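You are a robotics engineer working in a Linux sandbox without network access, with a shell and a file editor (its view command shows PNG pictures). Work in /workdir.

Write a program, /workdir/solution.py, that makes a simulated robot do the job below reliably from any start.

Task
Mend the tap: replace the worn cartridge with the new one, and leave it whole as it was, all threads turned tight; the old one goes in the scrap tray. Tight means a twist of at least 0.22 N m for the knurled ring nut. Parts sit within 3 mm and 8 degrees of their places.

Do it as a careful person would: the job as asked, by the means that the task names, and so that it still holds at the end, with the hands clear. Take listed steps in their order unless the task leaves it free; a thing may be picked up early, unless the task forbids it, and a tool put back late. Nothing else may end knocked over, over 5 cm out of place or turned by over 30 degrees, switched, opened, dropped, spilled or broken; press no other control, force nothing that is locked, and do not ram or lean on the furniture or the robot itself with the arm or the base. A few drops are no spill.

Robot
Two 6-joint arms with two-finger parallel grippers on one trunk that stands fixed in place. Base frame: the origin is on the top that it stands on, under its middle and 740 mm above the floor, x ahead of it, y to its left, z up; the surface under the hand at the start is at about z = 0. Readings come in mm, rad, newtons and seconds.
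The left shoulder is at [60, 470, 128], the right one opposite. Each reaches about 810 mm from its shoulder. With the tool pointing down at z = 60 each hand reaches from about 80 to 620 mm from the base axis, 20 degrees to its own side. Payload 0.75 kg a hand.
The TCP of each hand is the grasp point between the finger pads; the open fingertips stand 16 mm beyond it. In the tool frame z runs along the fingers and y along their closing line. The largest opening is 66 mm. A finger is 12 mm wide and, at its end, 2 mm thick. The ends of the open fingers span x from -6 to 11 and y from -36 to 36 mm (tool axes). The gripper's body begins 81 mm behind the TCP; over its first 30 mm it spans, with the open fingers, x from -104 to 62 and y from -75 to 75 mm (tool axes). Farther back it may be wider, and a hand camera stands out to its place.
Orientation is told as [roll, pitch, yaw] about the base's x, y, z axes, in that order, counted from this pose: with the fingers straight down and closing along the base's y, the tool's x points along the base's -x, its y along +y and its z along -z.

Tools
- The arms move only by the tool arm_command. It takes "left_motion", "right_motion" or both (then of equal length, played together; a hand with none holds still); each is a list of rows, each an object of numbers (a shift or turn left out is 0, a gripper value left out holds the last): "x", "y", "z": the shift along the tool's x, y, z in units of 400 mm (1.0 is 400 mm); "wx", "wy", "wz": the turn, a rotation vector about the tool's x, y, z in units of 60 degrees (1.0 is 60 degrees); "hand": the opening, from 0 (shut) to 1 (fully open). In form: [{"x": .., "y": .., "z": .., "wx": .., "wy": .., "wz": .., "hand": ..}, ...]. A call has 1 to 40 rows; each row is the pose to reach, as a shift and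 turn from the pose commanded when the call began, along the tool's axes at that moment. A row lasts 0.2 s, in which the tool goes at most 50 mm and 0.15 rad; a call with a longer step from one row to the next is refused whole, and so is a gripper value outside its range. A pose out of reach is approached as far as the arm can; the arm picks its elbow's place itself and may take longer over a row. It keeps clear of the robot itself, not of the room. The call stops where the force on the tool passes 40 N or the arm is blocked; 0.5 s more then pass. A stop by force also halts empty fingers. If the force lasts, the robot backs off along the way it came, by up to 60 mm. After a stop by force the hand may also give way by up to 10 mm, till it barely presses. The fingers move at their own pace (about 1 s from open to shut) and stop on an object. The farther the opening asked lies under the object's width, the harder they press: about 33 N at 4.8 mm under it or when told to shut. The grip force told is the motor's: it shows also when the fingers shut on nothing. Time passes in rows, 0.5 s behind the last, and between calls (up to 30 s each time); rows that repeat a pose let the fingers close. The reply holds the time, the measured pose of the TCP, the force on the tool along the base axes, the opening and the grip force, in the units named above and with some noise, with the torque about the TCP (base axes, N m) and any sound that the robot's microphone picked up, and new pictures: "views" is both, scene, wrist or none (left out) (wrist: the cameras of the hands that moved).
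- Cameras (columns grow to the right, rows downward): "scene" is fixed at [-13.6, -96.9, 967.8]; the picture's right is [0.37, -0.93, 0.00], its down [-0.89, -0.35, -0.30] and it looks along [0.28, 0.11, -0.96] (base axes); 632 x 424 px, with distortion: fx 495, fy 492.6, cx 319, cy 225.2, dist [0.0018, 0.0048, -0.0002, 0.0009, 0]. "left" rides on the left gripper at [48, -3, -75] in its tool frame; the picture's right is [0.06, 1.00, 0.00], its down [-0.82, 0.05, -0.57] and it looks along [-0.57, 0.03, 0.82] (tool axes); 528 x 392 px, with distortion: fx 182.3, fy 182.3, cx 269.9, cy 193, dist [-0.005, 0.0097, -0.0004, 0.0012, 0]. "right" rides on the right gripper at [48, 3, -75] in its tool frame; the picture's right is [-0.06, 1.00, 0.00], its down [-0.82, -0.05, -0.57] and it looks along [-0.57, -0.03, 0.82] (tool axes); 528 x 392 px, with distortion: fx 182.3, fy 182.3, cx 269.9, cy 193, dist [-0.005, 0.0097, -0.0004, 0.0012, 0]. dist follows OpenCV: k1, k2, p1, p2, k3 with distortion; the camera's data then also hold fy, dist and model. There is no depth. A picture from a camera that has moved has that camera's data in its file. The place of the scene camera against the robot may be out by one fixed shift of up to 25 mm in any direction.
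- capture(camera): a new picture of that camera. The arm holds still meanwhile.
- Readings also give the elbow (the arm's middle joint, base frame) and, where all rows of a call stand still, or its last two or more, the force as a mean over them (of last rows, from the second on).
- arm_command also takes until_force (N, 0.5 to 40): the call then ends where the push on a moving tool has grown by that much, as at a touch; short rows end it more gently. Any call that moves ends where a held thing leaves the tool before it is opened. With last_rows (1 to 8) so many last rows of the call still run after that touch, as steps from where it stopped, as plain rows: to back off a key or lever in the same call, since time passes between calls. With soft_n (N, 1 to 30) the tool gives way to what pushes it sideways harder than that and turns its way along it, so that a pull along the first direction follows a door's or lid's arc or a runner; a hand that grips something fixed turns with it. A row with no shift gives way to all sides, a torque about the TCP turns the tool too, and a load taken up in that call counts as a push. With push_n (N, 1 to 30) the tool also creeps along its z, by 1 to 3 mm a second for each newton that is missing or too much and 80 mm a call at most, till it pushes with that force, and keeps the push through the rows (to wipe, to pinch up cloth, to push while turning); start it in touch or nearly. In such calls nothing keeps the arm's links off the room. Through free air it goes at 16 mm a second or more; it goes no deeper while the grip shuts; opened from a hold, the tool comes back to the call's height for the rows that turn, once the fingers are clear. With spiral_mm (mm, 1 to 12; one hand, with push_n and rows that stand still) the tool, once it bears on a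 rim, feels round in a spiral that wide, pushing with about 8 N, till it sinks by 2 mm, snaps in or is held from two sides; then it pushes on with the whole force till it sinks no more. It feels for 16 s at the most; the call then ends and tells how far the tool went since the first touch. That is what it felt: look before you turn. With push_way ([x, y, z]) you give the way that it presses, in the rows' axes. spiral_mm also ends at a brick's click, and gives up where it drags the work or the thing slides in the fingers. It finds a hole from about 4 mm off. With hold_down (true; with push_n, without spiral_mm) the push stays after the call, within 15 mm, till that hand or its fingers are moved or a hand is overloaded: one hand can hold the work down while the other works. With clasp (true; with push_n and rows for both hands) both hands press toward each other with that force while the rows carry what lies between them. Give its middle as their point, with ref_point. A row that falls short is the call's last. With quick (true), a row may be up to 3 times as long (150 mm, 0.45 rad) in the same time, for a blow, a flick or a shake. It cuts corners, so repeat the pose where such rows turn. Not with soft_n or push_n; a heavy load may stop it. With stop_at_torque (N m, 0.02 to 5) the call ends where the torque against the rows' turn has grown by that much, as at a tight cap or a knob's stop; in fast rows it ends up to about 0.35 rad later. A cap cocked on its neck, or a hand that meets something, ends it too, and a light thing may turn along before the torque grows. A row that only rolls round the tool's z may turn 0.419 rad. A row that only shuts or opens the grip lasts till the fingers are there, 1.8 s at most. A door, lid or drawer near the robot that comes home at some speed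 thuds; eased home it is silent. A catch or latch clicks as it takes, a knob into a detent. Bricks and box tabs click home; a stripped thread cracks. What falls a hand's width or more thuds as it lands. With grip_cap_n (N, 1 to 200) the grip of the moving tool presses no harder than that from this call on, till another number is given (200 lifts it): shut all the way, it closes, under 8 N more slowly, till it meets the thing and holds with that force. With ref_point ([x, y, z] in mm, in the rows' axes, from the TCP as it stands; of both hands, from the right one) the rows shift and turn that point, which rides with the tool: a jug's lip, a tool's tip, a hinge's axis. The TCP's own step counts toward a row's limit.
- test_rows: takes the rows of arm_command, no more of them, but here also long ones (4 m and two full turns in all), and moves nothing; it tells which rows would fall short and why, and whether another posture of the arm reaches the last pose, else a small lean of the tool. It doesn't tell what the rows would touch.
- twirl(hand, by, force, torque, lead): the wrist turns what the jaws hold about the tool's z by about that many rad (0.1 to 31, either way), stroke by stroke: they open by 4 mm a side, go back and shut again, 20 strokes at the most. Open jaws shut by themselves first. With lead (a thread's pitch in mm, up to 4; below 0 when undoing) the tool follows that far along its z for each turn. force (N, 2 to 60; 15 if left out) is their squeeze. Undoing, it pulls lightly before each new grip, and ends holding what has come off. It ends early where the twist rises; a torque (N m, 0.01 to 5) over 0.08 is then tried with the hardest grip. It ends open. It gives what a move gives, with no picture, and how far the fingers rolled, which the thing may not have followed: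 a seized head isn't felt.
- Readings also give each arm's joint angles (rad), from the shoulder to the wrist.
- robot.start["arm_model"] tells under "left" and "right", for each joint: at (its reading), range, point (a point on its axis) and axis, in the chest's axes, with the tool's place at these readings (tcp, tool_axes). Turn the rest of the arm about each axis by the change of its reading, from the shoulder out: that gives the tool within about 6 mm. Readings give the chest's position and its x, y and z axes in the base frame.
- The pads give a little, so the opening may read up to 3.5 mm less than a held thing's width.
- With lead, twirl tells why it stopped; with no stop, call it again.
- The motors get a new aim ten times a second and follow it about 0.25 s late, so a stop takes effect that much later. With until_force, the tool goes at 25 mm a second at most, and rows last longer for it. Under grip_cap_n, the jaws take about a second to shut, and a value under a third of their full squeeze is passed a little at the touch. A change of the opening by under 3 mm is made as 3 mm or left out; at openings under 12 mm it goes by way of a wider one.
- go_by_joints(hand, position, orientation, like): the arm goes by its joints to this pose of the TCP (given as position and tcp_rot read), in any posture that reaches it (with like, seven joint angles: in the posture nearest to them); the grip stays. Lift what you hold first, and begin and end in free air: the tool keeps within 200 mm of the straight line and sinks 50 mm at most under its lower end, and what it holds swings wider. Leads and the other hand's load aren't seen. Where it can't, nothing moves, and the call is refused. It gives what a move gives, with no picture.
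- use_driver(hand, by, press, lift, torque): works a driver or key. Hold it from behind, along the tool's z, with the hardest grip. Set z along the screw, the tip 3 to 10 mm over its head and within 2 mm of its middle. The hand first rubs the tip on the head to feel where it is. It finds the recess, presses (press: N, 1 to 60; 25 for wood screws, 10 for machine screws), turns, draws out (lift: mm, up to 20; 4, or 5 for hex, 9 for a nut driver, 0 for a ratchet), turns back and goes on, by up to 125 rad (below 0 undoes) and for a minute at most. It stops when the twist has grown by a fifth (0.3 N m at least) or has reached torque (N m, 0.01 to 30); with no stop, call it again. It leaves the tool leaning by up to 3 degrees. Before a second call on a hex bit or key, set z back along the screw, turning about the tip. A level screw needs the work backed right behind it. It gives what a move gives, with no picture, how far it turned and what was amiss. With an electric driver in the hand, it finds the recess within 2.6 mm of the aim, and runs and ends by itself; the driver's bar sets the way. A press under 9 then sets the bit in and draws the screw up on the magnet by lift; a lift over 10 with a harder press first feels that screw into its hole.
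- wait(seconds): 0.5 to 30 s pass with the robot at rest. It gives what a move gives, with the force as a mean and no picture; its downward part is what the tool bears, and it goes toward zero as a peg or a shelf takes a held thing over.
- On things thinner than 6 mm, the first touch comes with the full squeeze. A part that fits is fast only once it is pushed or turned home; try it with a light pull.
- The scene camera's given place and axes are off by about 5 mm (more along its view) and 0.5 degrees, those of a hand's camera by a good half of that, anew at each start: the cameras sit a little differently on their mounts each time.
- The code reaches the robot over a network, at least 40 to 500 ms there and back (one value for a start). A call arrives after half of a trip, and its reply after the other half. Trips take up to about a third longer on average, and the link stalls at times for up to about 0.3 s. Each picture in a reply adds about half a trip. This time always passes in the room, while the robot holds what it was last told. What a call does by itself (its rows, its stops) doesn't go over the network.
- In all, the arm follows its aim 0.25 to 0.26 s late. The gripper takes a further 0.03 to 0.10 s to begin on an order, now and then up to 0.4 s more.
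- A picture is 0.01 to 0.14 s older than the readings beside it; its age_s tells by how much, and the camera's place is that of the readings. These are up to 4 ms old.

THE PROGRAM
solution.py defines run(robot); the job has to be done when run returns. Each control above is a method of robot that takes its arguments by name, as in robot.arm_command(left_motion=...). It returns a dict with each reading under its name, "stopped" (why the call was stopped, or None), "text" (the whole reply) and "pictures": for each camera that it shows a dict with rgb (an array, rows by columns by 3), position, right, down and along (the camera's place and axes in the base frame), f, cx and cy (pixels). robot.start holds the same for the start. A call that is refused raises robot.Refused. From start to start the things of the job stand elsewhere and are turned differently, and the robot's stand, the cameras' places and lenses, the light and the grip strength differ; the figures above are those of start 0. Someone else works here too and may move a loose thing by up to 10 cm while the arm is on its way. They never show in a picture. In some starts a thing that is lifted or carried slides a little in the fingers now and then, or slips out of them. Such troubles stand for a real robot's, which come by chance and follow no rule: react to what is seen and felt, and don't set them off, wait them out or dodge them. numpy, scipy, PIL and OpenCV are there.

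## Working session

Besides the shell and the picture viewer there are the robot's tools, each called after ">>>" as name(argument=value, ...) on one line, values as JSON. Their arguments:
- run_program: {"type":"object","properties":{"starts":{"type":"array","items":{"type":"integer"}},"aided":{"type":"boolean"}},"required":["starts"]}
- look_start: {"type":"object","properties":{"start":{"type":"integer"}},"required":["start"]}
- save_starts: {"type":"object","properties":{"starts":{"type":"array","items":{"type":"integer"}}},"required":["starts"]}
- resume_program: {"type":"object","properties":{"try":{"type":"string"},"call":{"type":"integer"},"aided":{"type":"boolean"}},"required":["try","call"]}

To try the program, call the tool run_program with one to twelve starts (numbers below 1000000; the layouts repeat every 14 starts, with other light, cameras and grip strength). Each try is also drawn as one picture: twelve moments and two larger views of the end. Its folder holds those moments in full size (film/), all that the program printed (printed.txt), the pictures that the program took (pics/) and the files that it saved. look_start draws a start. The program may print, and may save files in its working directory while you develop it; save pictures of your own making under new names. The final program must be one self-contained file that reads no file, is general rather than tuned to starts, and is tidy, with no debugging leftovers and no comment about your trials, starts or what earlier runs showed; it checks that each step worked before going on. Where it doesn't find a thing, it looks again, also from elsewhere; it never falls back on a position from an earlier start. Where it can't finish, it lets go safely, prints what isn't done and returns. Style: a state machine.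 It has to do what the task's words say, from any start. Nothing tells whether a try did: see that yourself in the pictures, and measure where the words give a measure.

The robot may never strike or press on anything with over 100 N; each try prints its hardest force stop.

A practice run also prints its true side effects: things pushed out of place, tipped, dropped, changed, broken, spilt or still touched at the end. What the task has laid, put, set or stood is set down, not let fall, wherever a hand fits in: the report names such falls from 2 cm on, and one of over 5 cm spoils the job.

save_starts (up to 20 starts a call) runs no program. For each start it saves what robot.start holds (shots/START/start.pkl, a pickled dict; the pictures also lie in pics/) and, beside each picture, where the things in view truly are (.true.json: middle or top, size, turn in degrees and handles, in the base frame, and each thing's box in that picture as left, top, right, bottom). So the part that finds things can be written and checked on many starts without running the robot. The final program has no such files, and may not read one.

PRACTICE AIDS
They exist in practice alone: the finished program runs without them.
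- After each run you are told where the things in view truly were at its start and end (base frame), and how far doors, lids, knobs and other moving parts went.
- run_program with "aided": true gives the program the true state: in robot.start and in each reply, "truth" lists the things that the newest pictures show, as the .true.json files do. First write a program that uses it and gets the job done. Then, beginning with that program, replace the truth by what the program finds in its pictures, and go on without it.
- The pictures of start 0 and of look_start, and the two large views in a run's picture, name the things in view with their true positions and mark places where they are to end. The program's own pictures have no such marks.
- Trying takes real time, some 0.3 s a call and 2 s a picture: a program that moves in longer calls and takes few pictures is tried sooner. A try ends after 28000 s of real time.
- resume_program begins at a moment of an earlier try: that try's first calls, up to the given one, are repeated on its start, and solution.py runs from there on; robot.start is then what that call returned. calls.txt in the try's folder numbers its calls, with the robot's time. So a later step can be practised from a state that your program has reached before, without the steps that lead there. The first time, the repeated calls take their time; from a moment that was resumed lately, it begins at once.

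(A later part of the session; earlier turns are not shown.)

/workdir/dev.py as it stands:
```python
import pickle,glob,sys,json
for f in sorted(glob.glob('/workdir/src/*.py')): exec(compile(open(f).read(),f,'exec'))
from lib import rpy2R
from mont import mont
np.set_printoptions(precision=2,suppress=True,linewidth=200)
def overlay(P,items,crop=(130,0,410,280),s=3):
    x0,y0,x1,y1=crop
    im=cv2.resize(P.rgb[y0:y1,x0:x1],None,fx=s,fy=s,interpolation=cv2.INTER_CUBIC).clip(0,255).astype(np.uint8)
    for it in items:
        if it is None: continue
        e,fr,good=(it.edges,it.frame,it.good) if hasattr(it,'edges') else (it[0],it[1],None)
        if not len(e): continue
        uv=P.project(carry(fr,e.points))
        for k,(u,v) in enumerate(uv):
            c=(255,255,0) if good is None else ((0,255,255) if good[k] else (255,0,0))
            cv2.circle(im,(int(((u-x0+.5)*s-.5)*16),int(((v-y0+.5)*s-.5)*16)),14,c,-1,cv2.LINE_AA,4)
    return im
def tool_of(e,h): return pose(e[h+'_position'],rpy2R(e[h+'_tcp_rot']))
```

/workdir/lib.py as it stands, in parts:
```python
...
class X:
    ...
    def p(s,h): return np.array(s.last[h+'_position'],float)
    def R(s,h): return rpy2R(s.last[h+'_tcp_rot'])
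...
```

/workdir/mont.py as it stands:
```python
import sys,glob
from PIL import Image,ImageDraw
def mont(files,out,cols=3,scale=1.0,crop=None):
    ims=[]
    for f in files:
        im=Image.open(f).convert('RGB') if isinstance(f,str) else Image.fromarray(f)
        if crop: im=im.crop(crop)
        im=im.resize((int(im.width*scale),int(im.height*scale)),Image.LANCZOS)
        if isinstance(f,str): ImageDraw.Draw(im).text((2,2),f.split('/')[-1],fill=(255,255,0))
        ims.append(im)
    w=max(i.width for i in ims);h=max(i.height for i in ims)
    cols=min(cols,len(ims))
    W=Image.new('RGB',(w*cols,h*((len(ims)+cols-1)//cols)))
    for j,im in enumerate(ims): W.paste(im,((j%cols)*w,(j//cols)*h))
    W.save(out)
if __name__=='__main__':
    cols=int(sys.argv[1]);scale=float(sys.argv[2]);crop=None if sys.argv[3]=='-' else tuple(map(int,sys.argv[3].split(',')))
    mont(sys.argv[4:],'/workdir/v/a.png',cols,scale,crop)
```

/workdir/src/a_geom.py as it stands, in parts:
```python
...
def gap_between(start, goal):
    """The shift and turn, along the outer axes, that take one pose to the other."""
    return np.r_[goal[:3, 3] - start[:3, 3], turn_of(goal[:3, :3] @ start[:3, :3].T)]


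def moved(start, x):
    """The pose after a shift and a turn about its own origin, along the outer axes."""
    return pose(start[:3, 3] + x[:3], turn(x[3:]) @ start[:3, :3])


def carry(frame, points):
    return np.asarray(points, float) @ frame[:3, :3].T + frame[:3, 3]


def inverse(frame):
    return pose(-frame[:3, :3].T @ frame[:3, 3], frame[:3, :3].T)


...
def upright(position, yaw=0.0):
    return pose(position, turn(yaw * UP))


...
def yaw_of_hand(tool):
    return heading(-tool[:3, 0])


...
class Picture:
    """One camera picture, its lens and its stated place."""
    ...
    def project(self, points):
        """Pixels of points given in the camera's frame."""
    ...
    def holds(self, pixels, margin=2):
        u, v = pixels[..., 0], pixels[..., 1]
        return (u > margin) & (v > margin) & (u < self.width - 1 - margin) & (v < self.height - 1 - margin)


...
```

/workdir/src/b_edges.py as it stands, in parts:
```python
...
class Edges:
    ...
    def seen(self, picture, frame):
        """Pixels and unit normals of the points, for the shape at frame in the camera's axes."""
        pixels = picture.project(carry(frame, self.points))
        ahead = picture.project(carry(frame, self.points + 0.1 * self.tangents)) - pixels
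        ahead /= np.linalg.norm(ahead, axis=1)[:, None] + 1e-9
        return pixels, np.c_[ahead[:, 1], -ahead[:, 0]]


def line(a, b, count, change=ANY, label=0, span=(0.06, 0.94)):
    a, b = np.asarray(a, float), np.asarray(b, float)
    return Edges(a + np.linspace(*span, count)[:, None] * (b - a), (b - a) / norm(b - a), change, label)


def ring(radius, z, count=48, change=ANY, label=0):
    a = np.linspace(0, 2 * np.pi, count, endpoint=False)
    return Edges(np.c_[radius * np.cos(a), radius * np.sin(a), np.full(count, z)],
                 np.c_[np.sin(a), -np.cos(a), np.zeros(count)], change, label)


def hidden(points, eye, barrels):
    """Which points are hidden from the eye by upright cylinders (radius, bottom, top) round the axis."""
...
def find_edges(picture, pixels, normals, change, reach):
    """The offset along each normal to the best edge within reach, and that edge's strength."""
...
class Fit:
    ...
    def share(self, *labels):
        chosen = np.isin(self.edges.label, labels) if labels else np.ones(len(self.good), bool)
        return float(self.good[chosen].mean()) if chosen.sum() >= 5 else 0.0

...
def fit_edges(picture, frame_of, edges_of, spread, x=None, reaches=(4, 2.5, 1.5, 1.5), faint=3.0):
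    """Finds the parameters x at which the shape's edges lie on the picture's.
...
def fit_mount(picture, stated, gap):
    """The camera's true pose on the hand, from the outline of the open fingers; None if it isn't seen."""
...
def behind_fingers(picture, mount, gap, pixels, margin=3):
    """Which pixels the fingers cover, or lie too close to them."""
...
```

View /workdir/v/a.png

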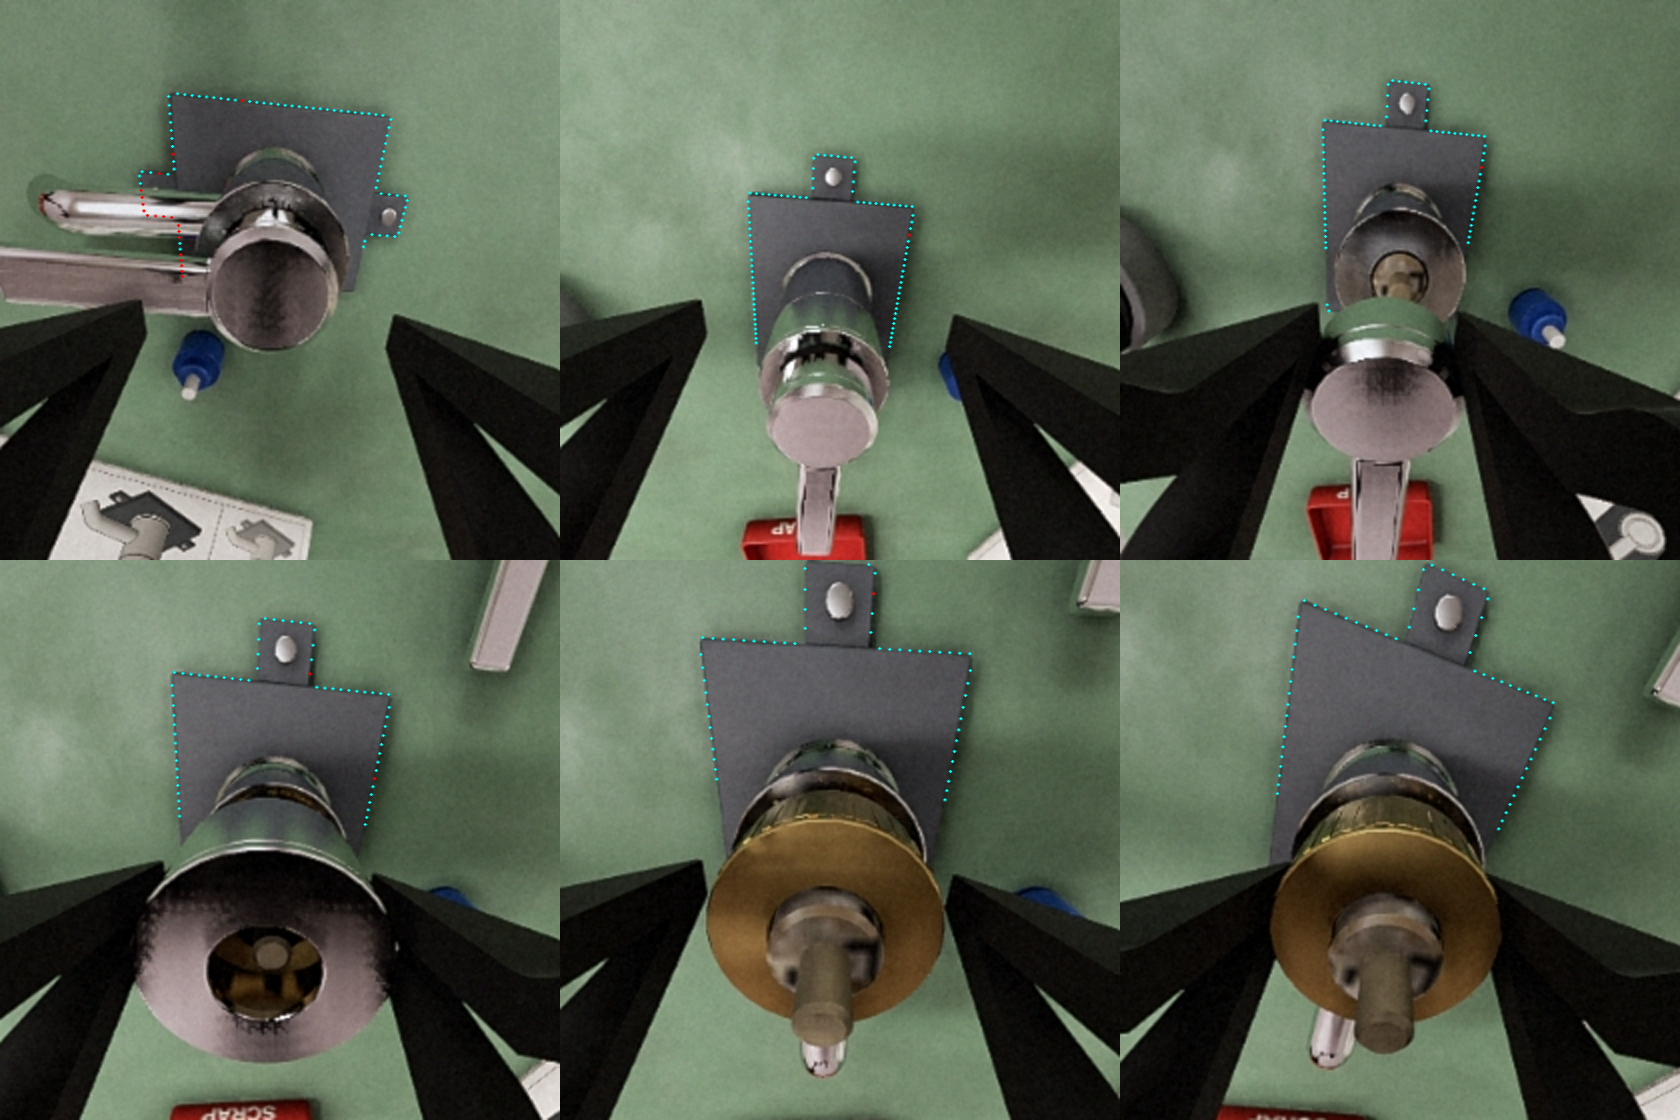

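```bash
cd /workdir; cat > ba2.py <<'EOF'
from dev import *
s=pickle.load(open('shots/0/start.pkl','rb'));P=Picture(s['pictures']['left']);stated=inverse(tool_of(s,'left'))@P.place
mount=fit_mount(P,stated,66)
TAP=upright([215,50,0])
def plate(d):
    a,b,h,tw,tl,th=d[:6];E=None
    for s in(1,-1):
        for p,q,n,z in(((a,b),(a,-b),30,h),((a,-b),(tw+2,-b),10,h),((-tw-2,-b),(-a,-b),10,h),((tw,-b-3),(tw,-tl),4,th),((tw,-tl),(-tw,-tl),6,th),((-tw,-tl),(-tw,-b-3),4,th)):
            l=line((s*p[0],s*p[1],z),(s*q[0],s*q[1],z),n,GREENER,0,(.1,.9) if n<8 else(.04,.96));E=l if E is None else E+l
    return E
d0=[50,60,12,12,82,8]
LOG={r:pickle.load(open(f'runs/{r}_start0/log.pkl','rb')) for r in('003','005','006','007','008')}
def view(run,i,circ,crop,extra=True):
    e=LOG[run][i];P=Picture(e['pic']);T=tool_of(e,'left');gap=e['left_finger_gap']
    T=moved(T,np.r_[0.7,-2.1,3.3,np.array([.1,-1.1,.85])*DEG])
    def eo(fr):
        E=plate(d0);eye=inverse(fr)[:3,3];uv=P.project(carry(fr,E.points))
        E=E[~hidden(E.points,eye,[(33,12,125)])&P.holds(uv)&~behind_fingers(P,mount,gap,uv)]
        for k,(r,z) in enumerate(circ[:1]):E=E+ring(r,z,48,label=k+1)
        return E
    fo=lambda x:inverse(moved(T,x)@mount)@TAP
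    f=fit_edges(P,fo,eo,[2,2,2,.01,.01,.01],reaches=(6,4,2.5,1.5,1.5))
    print(run,i,f.x[:3],f.x[3:]/DEG,f.share(0),f.share(1))
    return overlay(P,[(ring(r,z,24),f.frame) for r,z in circ],crop,4)
C=(195,105,345,265)
mont([view('005',0,[(18.5,149),(21,146),(21,124)],C),view('003',4,[(18.5,149),(21,146),(21,124),(28.5,120),(28.5,78)],C),view('005',9,[(28.2,120),(12.5,120),(5,140)],C),
view('006',4,[(24.7,114),(25,86),(12,120),(5,140),(28.5,78)],C),view('008',7,[(17.5,110),(12,120),(5,140),(21,96),(28.5,78)],C),view('008',15,[(21,96),(18,94),(28.5,78)],C)],'v/a.png',3)
EOF
python3 ba2.py
```

```text
005 0 [-0.5   1.44 -1.39] [-0.5  -0.13 -0.12] 0.9411764705882353 0.8333333333333334
003 4 [-2.92 -0.61 -1.08] [ 0.24 -1.03  0.03] 1.0 0.5
005 9 [-0.41 -0.27 -3.03] [ 0.14  0.21 -0.21] 0.7910447761194029 0.875
006 4 [-0.41 -0.68 -3.07] [ 0.39  0.24 -0.27] 0.7878787878787878 0.9375
008 7 [-0.11  0.06 -1.64] [-0.05  0.17 -0.07] 0.9384615384615385 0.6458333333333334
008 15 [-1.46  0.2  -0.14] [-0.18 -0.51 -0.24] 1.0 0.8125
```

View /workdir/v/a.png

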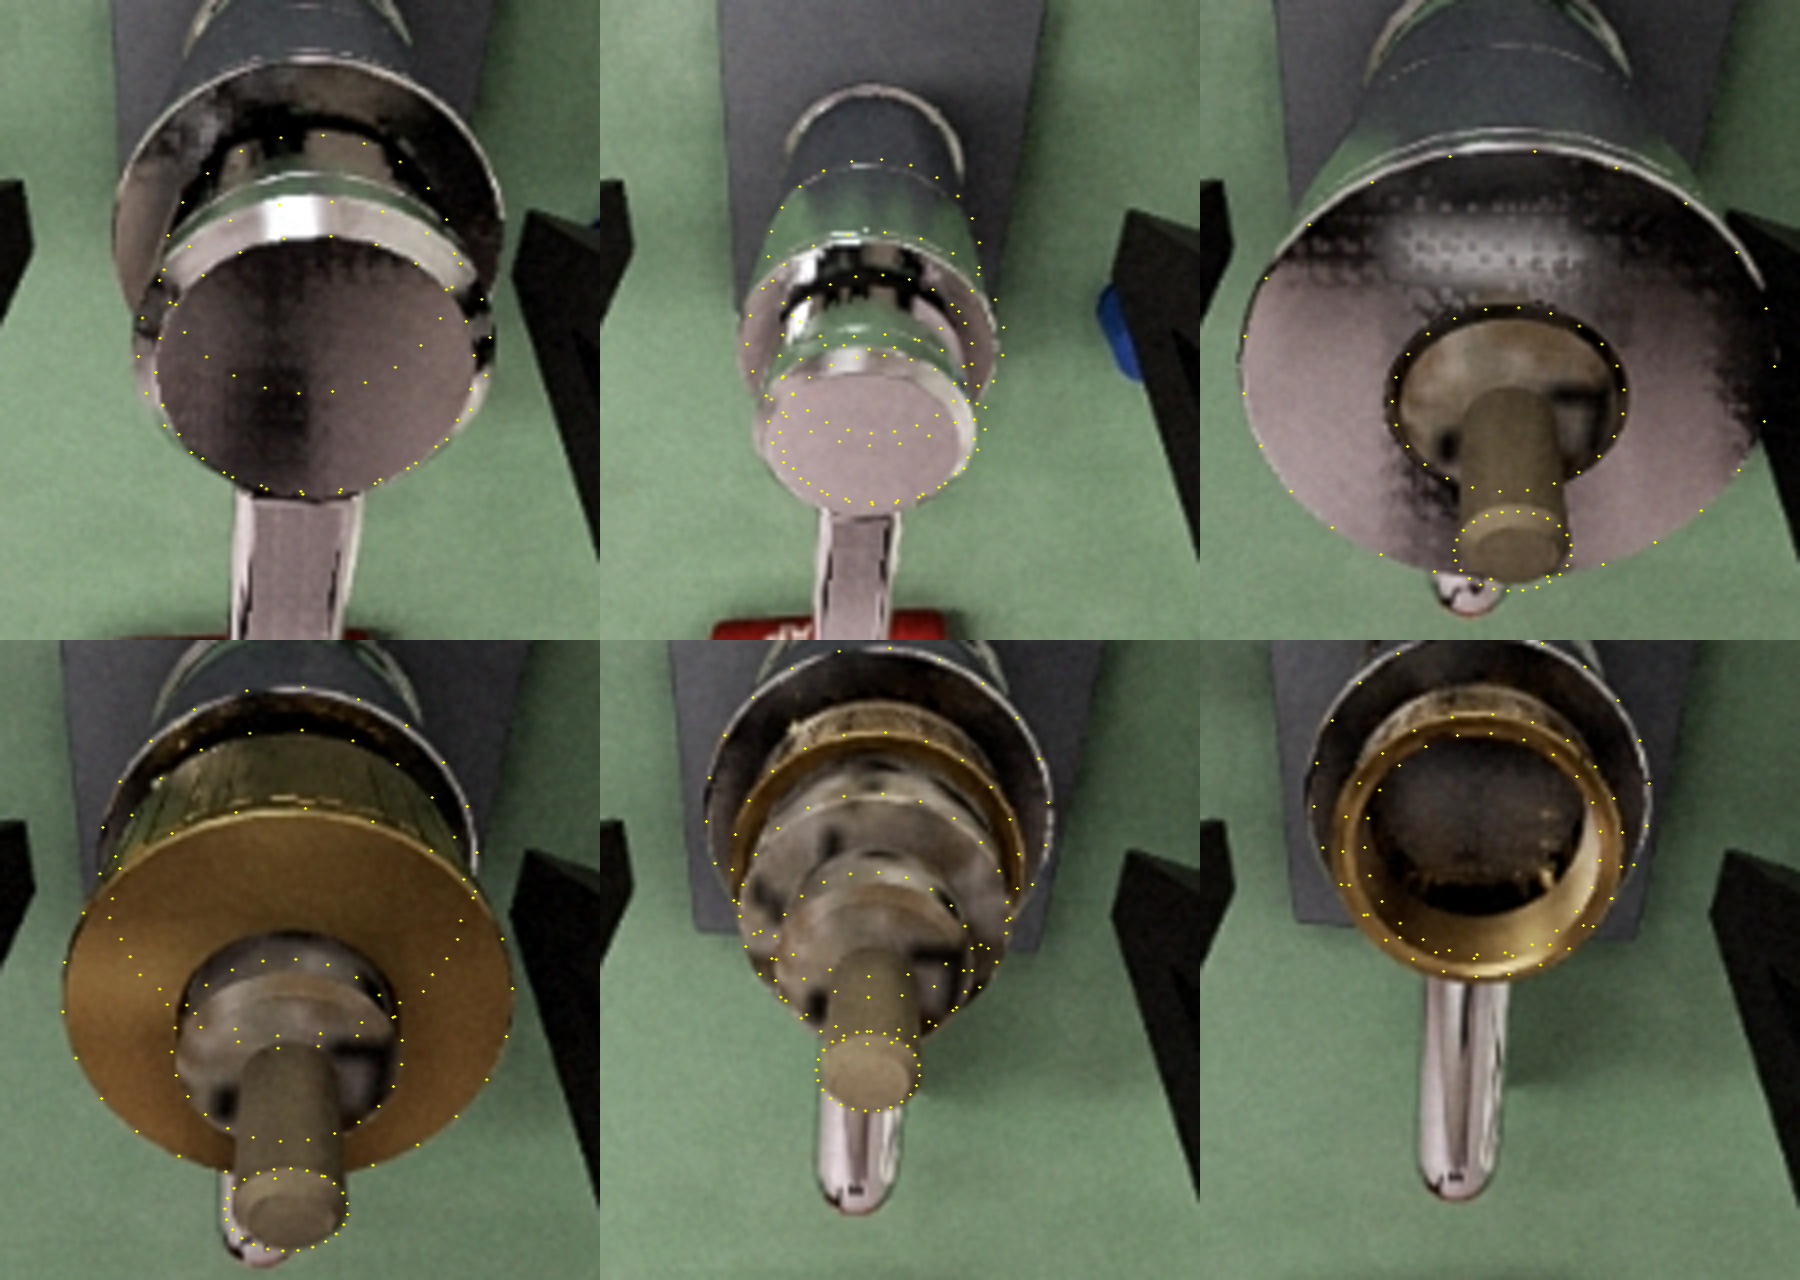

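```bash
cd /workdir; cat > ba3.py <<'EOF'
from dev import *
s=pickle.load(open('shots/0/start.pkl','rb'));P=Picture(s['pictures']['left']);stated=inverse(tool_of(s,'left'))@P.place
mount=fit_mount(P,stated,66)
TAP=upright([215,50,0])
D=dict(b=60,h=10,tw=12,tl=82,th=6,lev_r=18.3,sh_r=28,sh_hole=12.5,nut_r=24.5,nut_hole=12.5,nutb_r=25,car_r=17.2,car_z=110,col_r=11,col_z=121,stem_r=5,stem_z=139,neck_r=20.8,neck_z=96,body_r=28,body_z=78,f=1.0)
def plate(d):
    a=50;b,h,tw,tl,th=[d[k] for k in('b','h','tw','tl','th')];E=None
    for s in(1,-1):
        for p,q,n,z in(((a,b),(a,-b),30,h),((a,-b),(tw+2,-b),10,h),((-tw-2,-b),(-a,-b),10,h),((tw,-b-3),(tw,-tl),4,th),((tw,-tl),(-tw,-tl),6,th),((-tw,-tl),(-tw,-b-3),4,th)):
            l=line((s*p[0],s*p[1],z),(s*q[0],s*q[1],z),n,GREENER,0,(.1,.9) if n<8 else(.04,.96));E=l if E is None else E+l
    return E
CAR=[(17,78,109.5),(11,110,120.5),(4.8,120,139.5)]
def model(d,st):
    E=plate(d);R=lambda r,z,l,n=48:ring(d.get(r,r),d.get(z,z),n,label=l)
    if st=='lev': return E+R('lev_r',149,1)+R('sh_r',120,2),[(21.5,124,146)]
    if st=='sh': return E+R('sh_r',120,2)+R('sh_hole',120,3,24)+R('stem_r','stem_z',8,16),[(5.5,121,137)]
    if st=='nut': return E+R('nut_r',114,4)+R('nutb_r',86,5)+R('body_r','body_z',10)+R('stem_r','stem_z',8,16),[(24.5,86.2,113.2),(12,114,120),(5.5,121,137)]
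    if st=='car': return E+R('car_r','car_z',6)+R('col_r','col_z',7,32)+R('stem_r','stem_z',8,16)+R('neck_r','neck_z',9)+R('body_r','body_z',10),[(20.5,78,95),(17,96,109),(10.5,110,119.5),(5.5,122,137)]
    if st=='neck': return E+R('neck_r','neck_z',9)+R('body_r','body_z',10),[(20.5,78,95)]
LOG={r:pickle.load(open(f'runs/{r}_start0/log.pkl','rb')) for r in('003','005','006','007','008')}
V=[]
for st,l in dict(lev=[('003',0),('003',1),('003',2),('003',3),('003',4),('005',0),('005',1)],sh=[('005',8),('005',9),('005',10)],nut=[('006',3),('006',4),('007',0)],car=[('008',6),('008',7),('008',8)],neck=[('008',15),('008',16)]).items():
    for r,i in l:
        e=LOG[r][i];V.append(dict(st=st,P=Picture(e['pic']),T=moved(tool_of(e,'left'),np.r_[0.7,-2.1,1.3,np.array([.1,-1.1,.85])*DEG]),gap=e['left_finger_gap'],x=np.zeros(6),n=(r,i)))
def fr(v,x): return inverse(moved(v['T'],x)@mount)@TAP
def vis(v,d,frame):
    E,B=model(d,v['st']);eye=inverse(frame)[:3,3];uv=v['P'].project(carry(frame,E.points))
    top={'lev':120,'sh':120}.get(v['st'],78)
    hid=hidden(E.points,eye,B)|((E.label==0)&hidden(E.points,eye,[(31,12,top)]+[(r+2,a,b+1) for r,a,b in B]))
    return ~hid&v['P'].holds(uv)&~behind_fingers(v['P'],mount,v['gap'],uv)
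keys=[k for k in D if k!='f']
SP=np.array([3,3,3,.02,.02,.02])
for it in range(7):
    H=np.eye(len(keys))/9;g=np.zeros(len(keys))
    for v in V:
        f=fit_edges(v['P'],lambda x:fr(v,x),lambda frame:model(D,v['st'])[0][vis(v,D,frame)],SP,v['x'],reaches=(4,2.5,1.5) if it==0 else(2,1.5));v['x']=f.x;v['f']=f
        m=vis(v,D,f.frame);E=model(D,v['st'])[0][m];px,n=E.seen(v['P'],f.frame);o,sg=find_edges(v['P'],px,n,E.change,3 if it<3 else 1.5);tg=px+n*o[:,None]
        def res(d,x): return ((v['P'].project(carry(fr(v,x),model(d,v['st'])[0].points[m]))-tg)*n).sum(1)
        r=res(D,v['x']);w=np.clip(sg/3-1,0,1)/(1+(r/(1.5 if it<3 else .6))**2)**2/.25
        Jx=np.array([res(D,v['x']+1e-3*e)-r for e in np.diag(SP)]).T/1e-3
        Jd=np.array([res({**D,k:D[k]+.01},v['x'])-r for k in keys]).T/.01
        A=np.linalg.inv(Jx.T*w@Jx+np.eye(6));B=Jx.T*w@Jd;H+=Jd.T*w@Jd-B.T@A@B;g+=Jd.T*w@r-B.T@A@(Jx.T*w@r+v['x']/SP)
    dv=-np.linalg.solve(H,g)
    for k,e in zip(keys,dv):D[k]+=e
print({k:(round(float(D[k]),2),round(float(s),2)) for k,s in zip(keys,np.sqrt(np.diag(np.linalg.inv(H))))})
for v in V: print(v['st'],v['n'],v['x'][:3],v['x'][3:]/DEG,{int(l):round(v['f'].share(l),2) for l in set(v['f'].edges.label)})
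mont([overlay(V[i]['P'],[V[i]['f']],(190,60,350,260),3) for i in(0,2,4,5,7,8,10,11,13,14,16,17)],'v/a.png',4)
EOF
python3 ba3.py
```

```text
{'b': (59.99, 0.07), 'h': (8.27, 0.22), 'tw': (12.17, 0.05), 'tl': (82.14, 0.12), 'th': (3.72, 0.54), 'lev_r': (17.93, 0.07), 'sh_r': (27.9, 0.08), 'sh_hole': (12.82, 0.06), 'nut_r': (24.22, 0.09), 'nut_hole': (12.5, 3.0), 'nutb_r': (24.74, 0.08), 'car_r': (17.01, 0.07), 'car_z': (110.45, 0.15), 'col_r': (11.21, 0.06), 'col_z': (119.85, 0.17), 'stem_r': (4.84, 0.03), 'stem_z': (138.98, 0.07), 'neck_r': (20.61, 0.07), 'neck_z': (96.57, 0.19), 'body_r': (27.65, 0.07), 'body_z': (77.89, 0.2)}
lev ('003', 0) [-0.29  0.15 -1.18] [ 0.02 -0.25  0.52] {0: 0.79, 1: 0.98, 2: 0.76}
lev ('003', 1) [-0.37  0.29 -1.36] [-0.11 -0.31  0.13] {0: 0.8, 1: 0.88, 2: 0.79}
lev ('003', 2) [ 0.4  -0.18 -2.26] [-0.06 -0.34  0.19] {0: 0.89, 1: 0.94, 2: 0.83}
lev ('003', 3) [-0.11  0.2  -1.29] [-0.01 -0.02  0.14] {0: 1.0, 1: 0.9, 2: 0.82}
lev ('003', 4) [ 0.37  0.14 -2.3 ] [0.01 0.04 0.12] {0: 0.99, 1: 0.9, 2: 0.71}
lev ('005', 0) [-0.21 -0.11 -1.72] [ 0.08 -0.07 -0.08] {0: 0.97, 1: 0.9, 2: 0.93}
lev ('005', 1) [ 0.08 -0.38 -1.99] [ 0.07  0.05 -0.05] {0: 1.0, 1: 0.83, 2: 1.0}
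sh ('005', 8) [-0.06 -0.13 -1.31] [ 0.15 -0.04 -0.04] {0: 0.97, 8: 0.75, 2: 0.94, 3: 0.7}
sh ('005', 9) [-0.32 -0.78 -1.77] [ 0.26 -0.04 -0.16] {0: 1.0, 8: 0.94, 2: 0.95, 3: 0.6}
sh ('005', 10) [-0.06 -0.65 -1.82] [ 0.21 -0.02 -0.06] {0: 0.99, 8: 0.81, 2: 0.94, 3: 0.9}
nut ('006', 3) [-0.09 -0.45 -1.55] [ 0.17 -0.05  0.12] {0: 0.99, 4: 0.83, 5: 0.89, 8: 0.62, 10: 0.96}
nut ('006', 4) [-0.46 -0.65 -1.75] [ 0.14 -0.11 -0.07] {0: 0.99, 4: 0.9, 5: 0.94, 8: 0.94, 10: 0.96}
nut ('007', 0) [-0.19 -0.7  -1.7 ] [ 0.12  0.01 -0.15] {0: 0.99, 4: 0.96, 5: 0.88, 8: 0.81, 10: 0.81}
car ('008', 6) [ 0.58 -0.53 -1.39] [0.19 0.12 0.17] {0: 0.91, 6: 0.72, 7: 0.85, 8: 0.69, 9: 0.85, 10: 0.95}
car ('008', 7) [-0.34 -0.43 -1.6 ] [ 0.07 -0.05 -0.02] {0: 0.98, 6: 0.76, 7: 0.64, 8: 0.94, 9: 0.79, 10: 0.85}
car ('008', 8) [-0.24 -0.51 -1.41] [ 0.21 -0.04 -0.06] {0: 0.96, 6: 0.88, 7: 0.72, 8: 0.94, 9: 1.0, 10: 0.91}
neck ('008', 15) [-0.08 -0.78 -1.7 ] [ 0.28  0.05 -0.08] {0: 0.98, 9: 0.77, 10: 0.97}
neck ('008', 16) [-0.52 -0.42 -3.02] [-0.15  0.07 -0.25] {0: 0.81, 9: 0.94, 10: 0.75}
```

View /workdir/v/a.png

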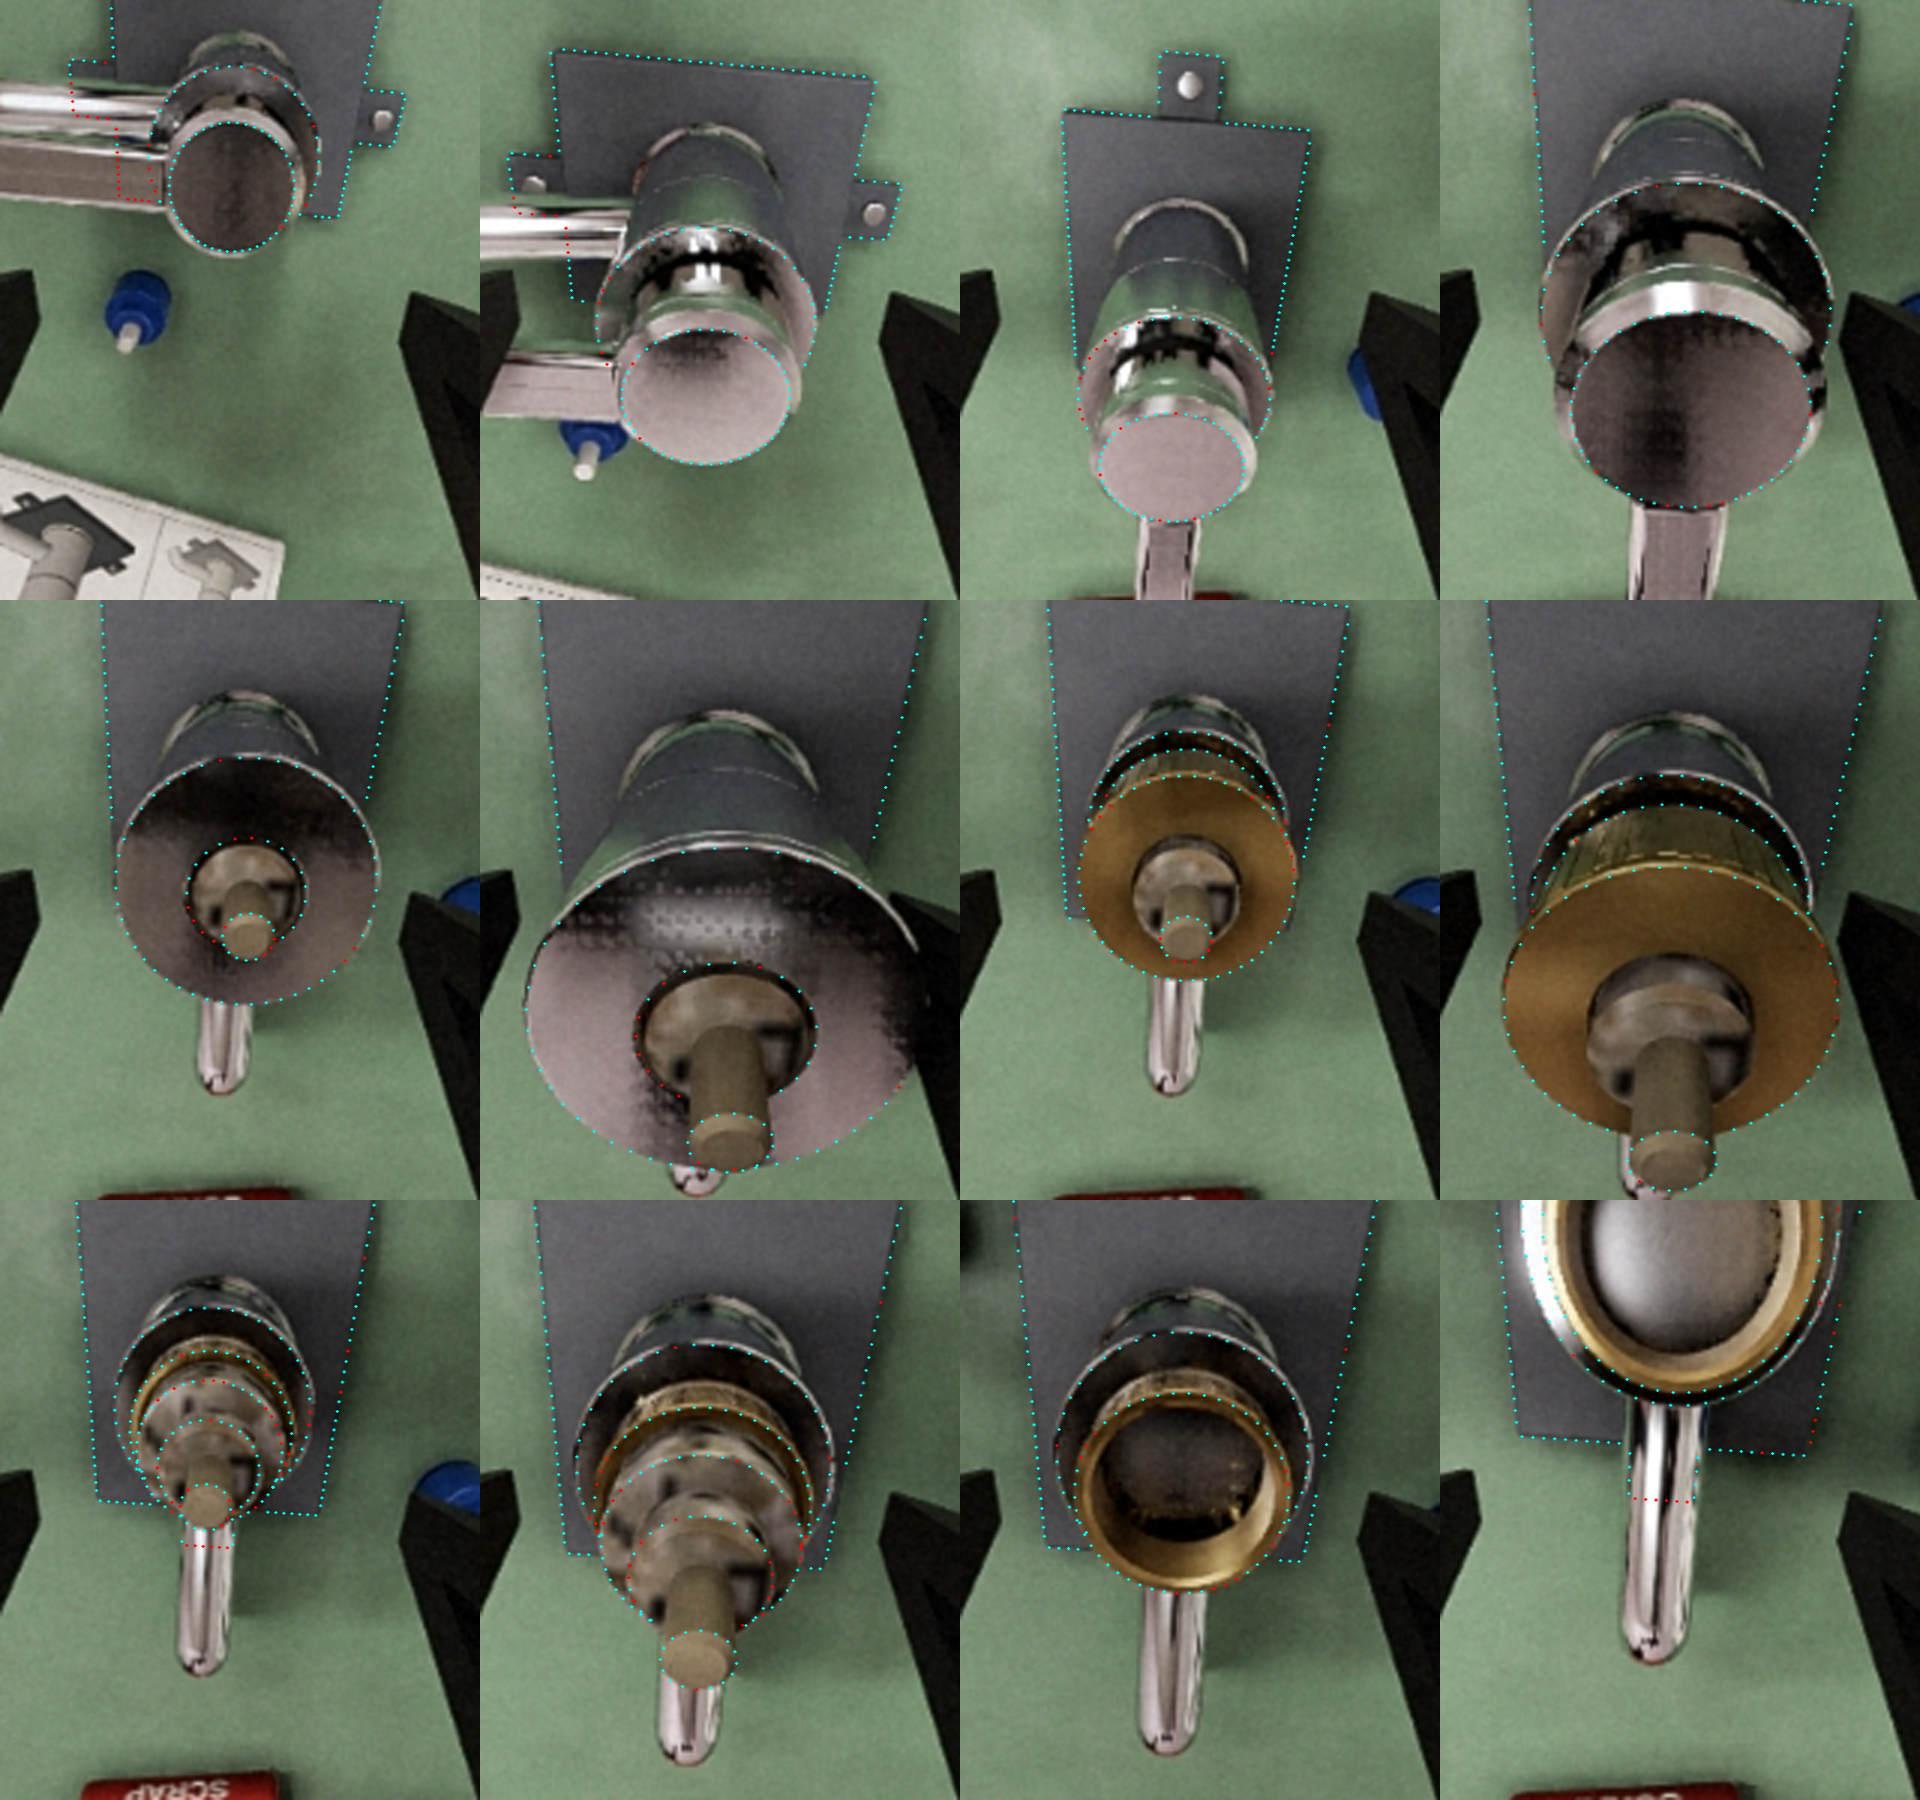

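```bash
cd /workdir; cat > an3.py <<'EOF'
from dev import *
s=pickle.load(open('shots/0/start.pkl','rb'));P=Picture(s['pictures']['left']);stated=inverse(tool_of(s,'left'))@P.place
for r in('003','007'):
  for e in pickle.load(open(f'runs/{r}_start0/log.pkl','rb'))[:10]:
    if e['cam']!='left':continue
    P=Picture(e['pic']);T=tool_of(e,'left');g=gap_between(stated,inverse(T)@P.place);print(T[:3,3],round(yaw_of_hand(T)/DEG),g[:3],g[3:]/DEG,e['pic']['age_s'])
print(stated[:3,3])
EOF
python3 an3.py
```

```text
[216.9  51.8 236.5] 0 [ 0.01 -0.19  0.18] [-0.    0.01 -0.05] 0.026
[217.2  51.7 181.7] 0 [ 0.09 -0.09  0.5 ] [-0.01 -0.03 -0.08] 0.045
[191.9  49.8 170. ] 0 [ 0.08 -0.13 -0.05] [ 0.03 -0.04 -0.13] 0.041
[213.6  50.7 181.4] -90 [ 0.28 -1.17  0.2 ] [ 0.13 -0.1  -0.02] 0.021
[213.4  98.3 176.6] -90 [ 0.5  -1.19  0.34] [ 0.14 -0.03 -0.05] 0.04
[214.6 129.6 117.1] -90 [ 0.61 -0.69  0.24] [ 0.16 -0.1  -0.03] 0.027
[324.1   3.  200.2] -45 [ 0.07 -0.84  0.01] [ 0.04 -0.08 -0.04] 0.044
[325.8   0.5  83.3] -45 [ 0.2  -0.47  0.13] [ 0.04 -0.08 -0.09] 0.031
[325.8   0.8  59.2] -45 [ 0.2  -0.5  -0.03] [ 0.01 -0.03 -0.09] 0.027
[306.6  21.1  44.4] -45 [ 1.06 -0.63  0.76] [ 0.02 -0.01 -0.12] 0.045
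[214.7  51.4 103.8] -77 [ 0.22 -0.81 -0.1 ] [ 0.06 -0.1  -0.06] 0.025
[215.   52.2 111.4] 0 [ 0.11  0.06 -0.11] [ 0.03 -0.01 -0.04] 0.026
[214.9  52.4 112.7] 0 [ 0.06 -0.07  0.23] [-0.02 -0.02 -0.04] 0.034
[216.3  52.1 112.8] 0 [-0.06 -0.03  0.14] [-0.01 -0.05 -0.03] 0.024
[216.3  52.2 109.8] 0 [ 0.24 -0.21  0.09] [-0.03 -0.04 -0.1 ] 0.023
[214.   52.1 112.5] -1 [ 0.09 -0.16 -0.06] [-0.01  0.   -0.14] 0.029
[215.1  52.7 117.3] 0 [ 0.24 -0.28  0.01] [-0.   -0.04 -0.03] 0.034
[216.1  52.  121.2] 0 [0.4  0.02 0.07] [ 0.06  0.03 -0.09] 0.04
[232.4  80.9 114.3] -115 [ 0.04 -1.54  0.14] [ 0.01 -0.1  -0.1 ] 0.032
[184.7   7.2 112.3] -1 [-0.15 -0.26 -0.05] [-0.04 -0.02 -0.11] 0.017
[ 47.92  -2.09 -75.1 ]
```

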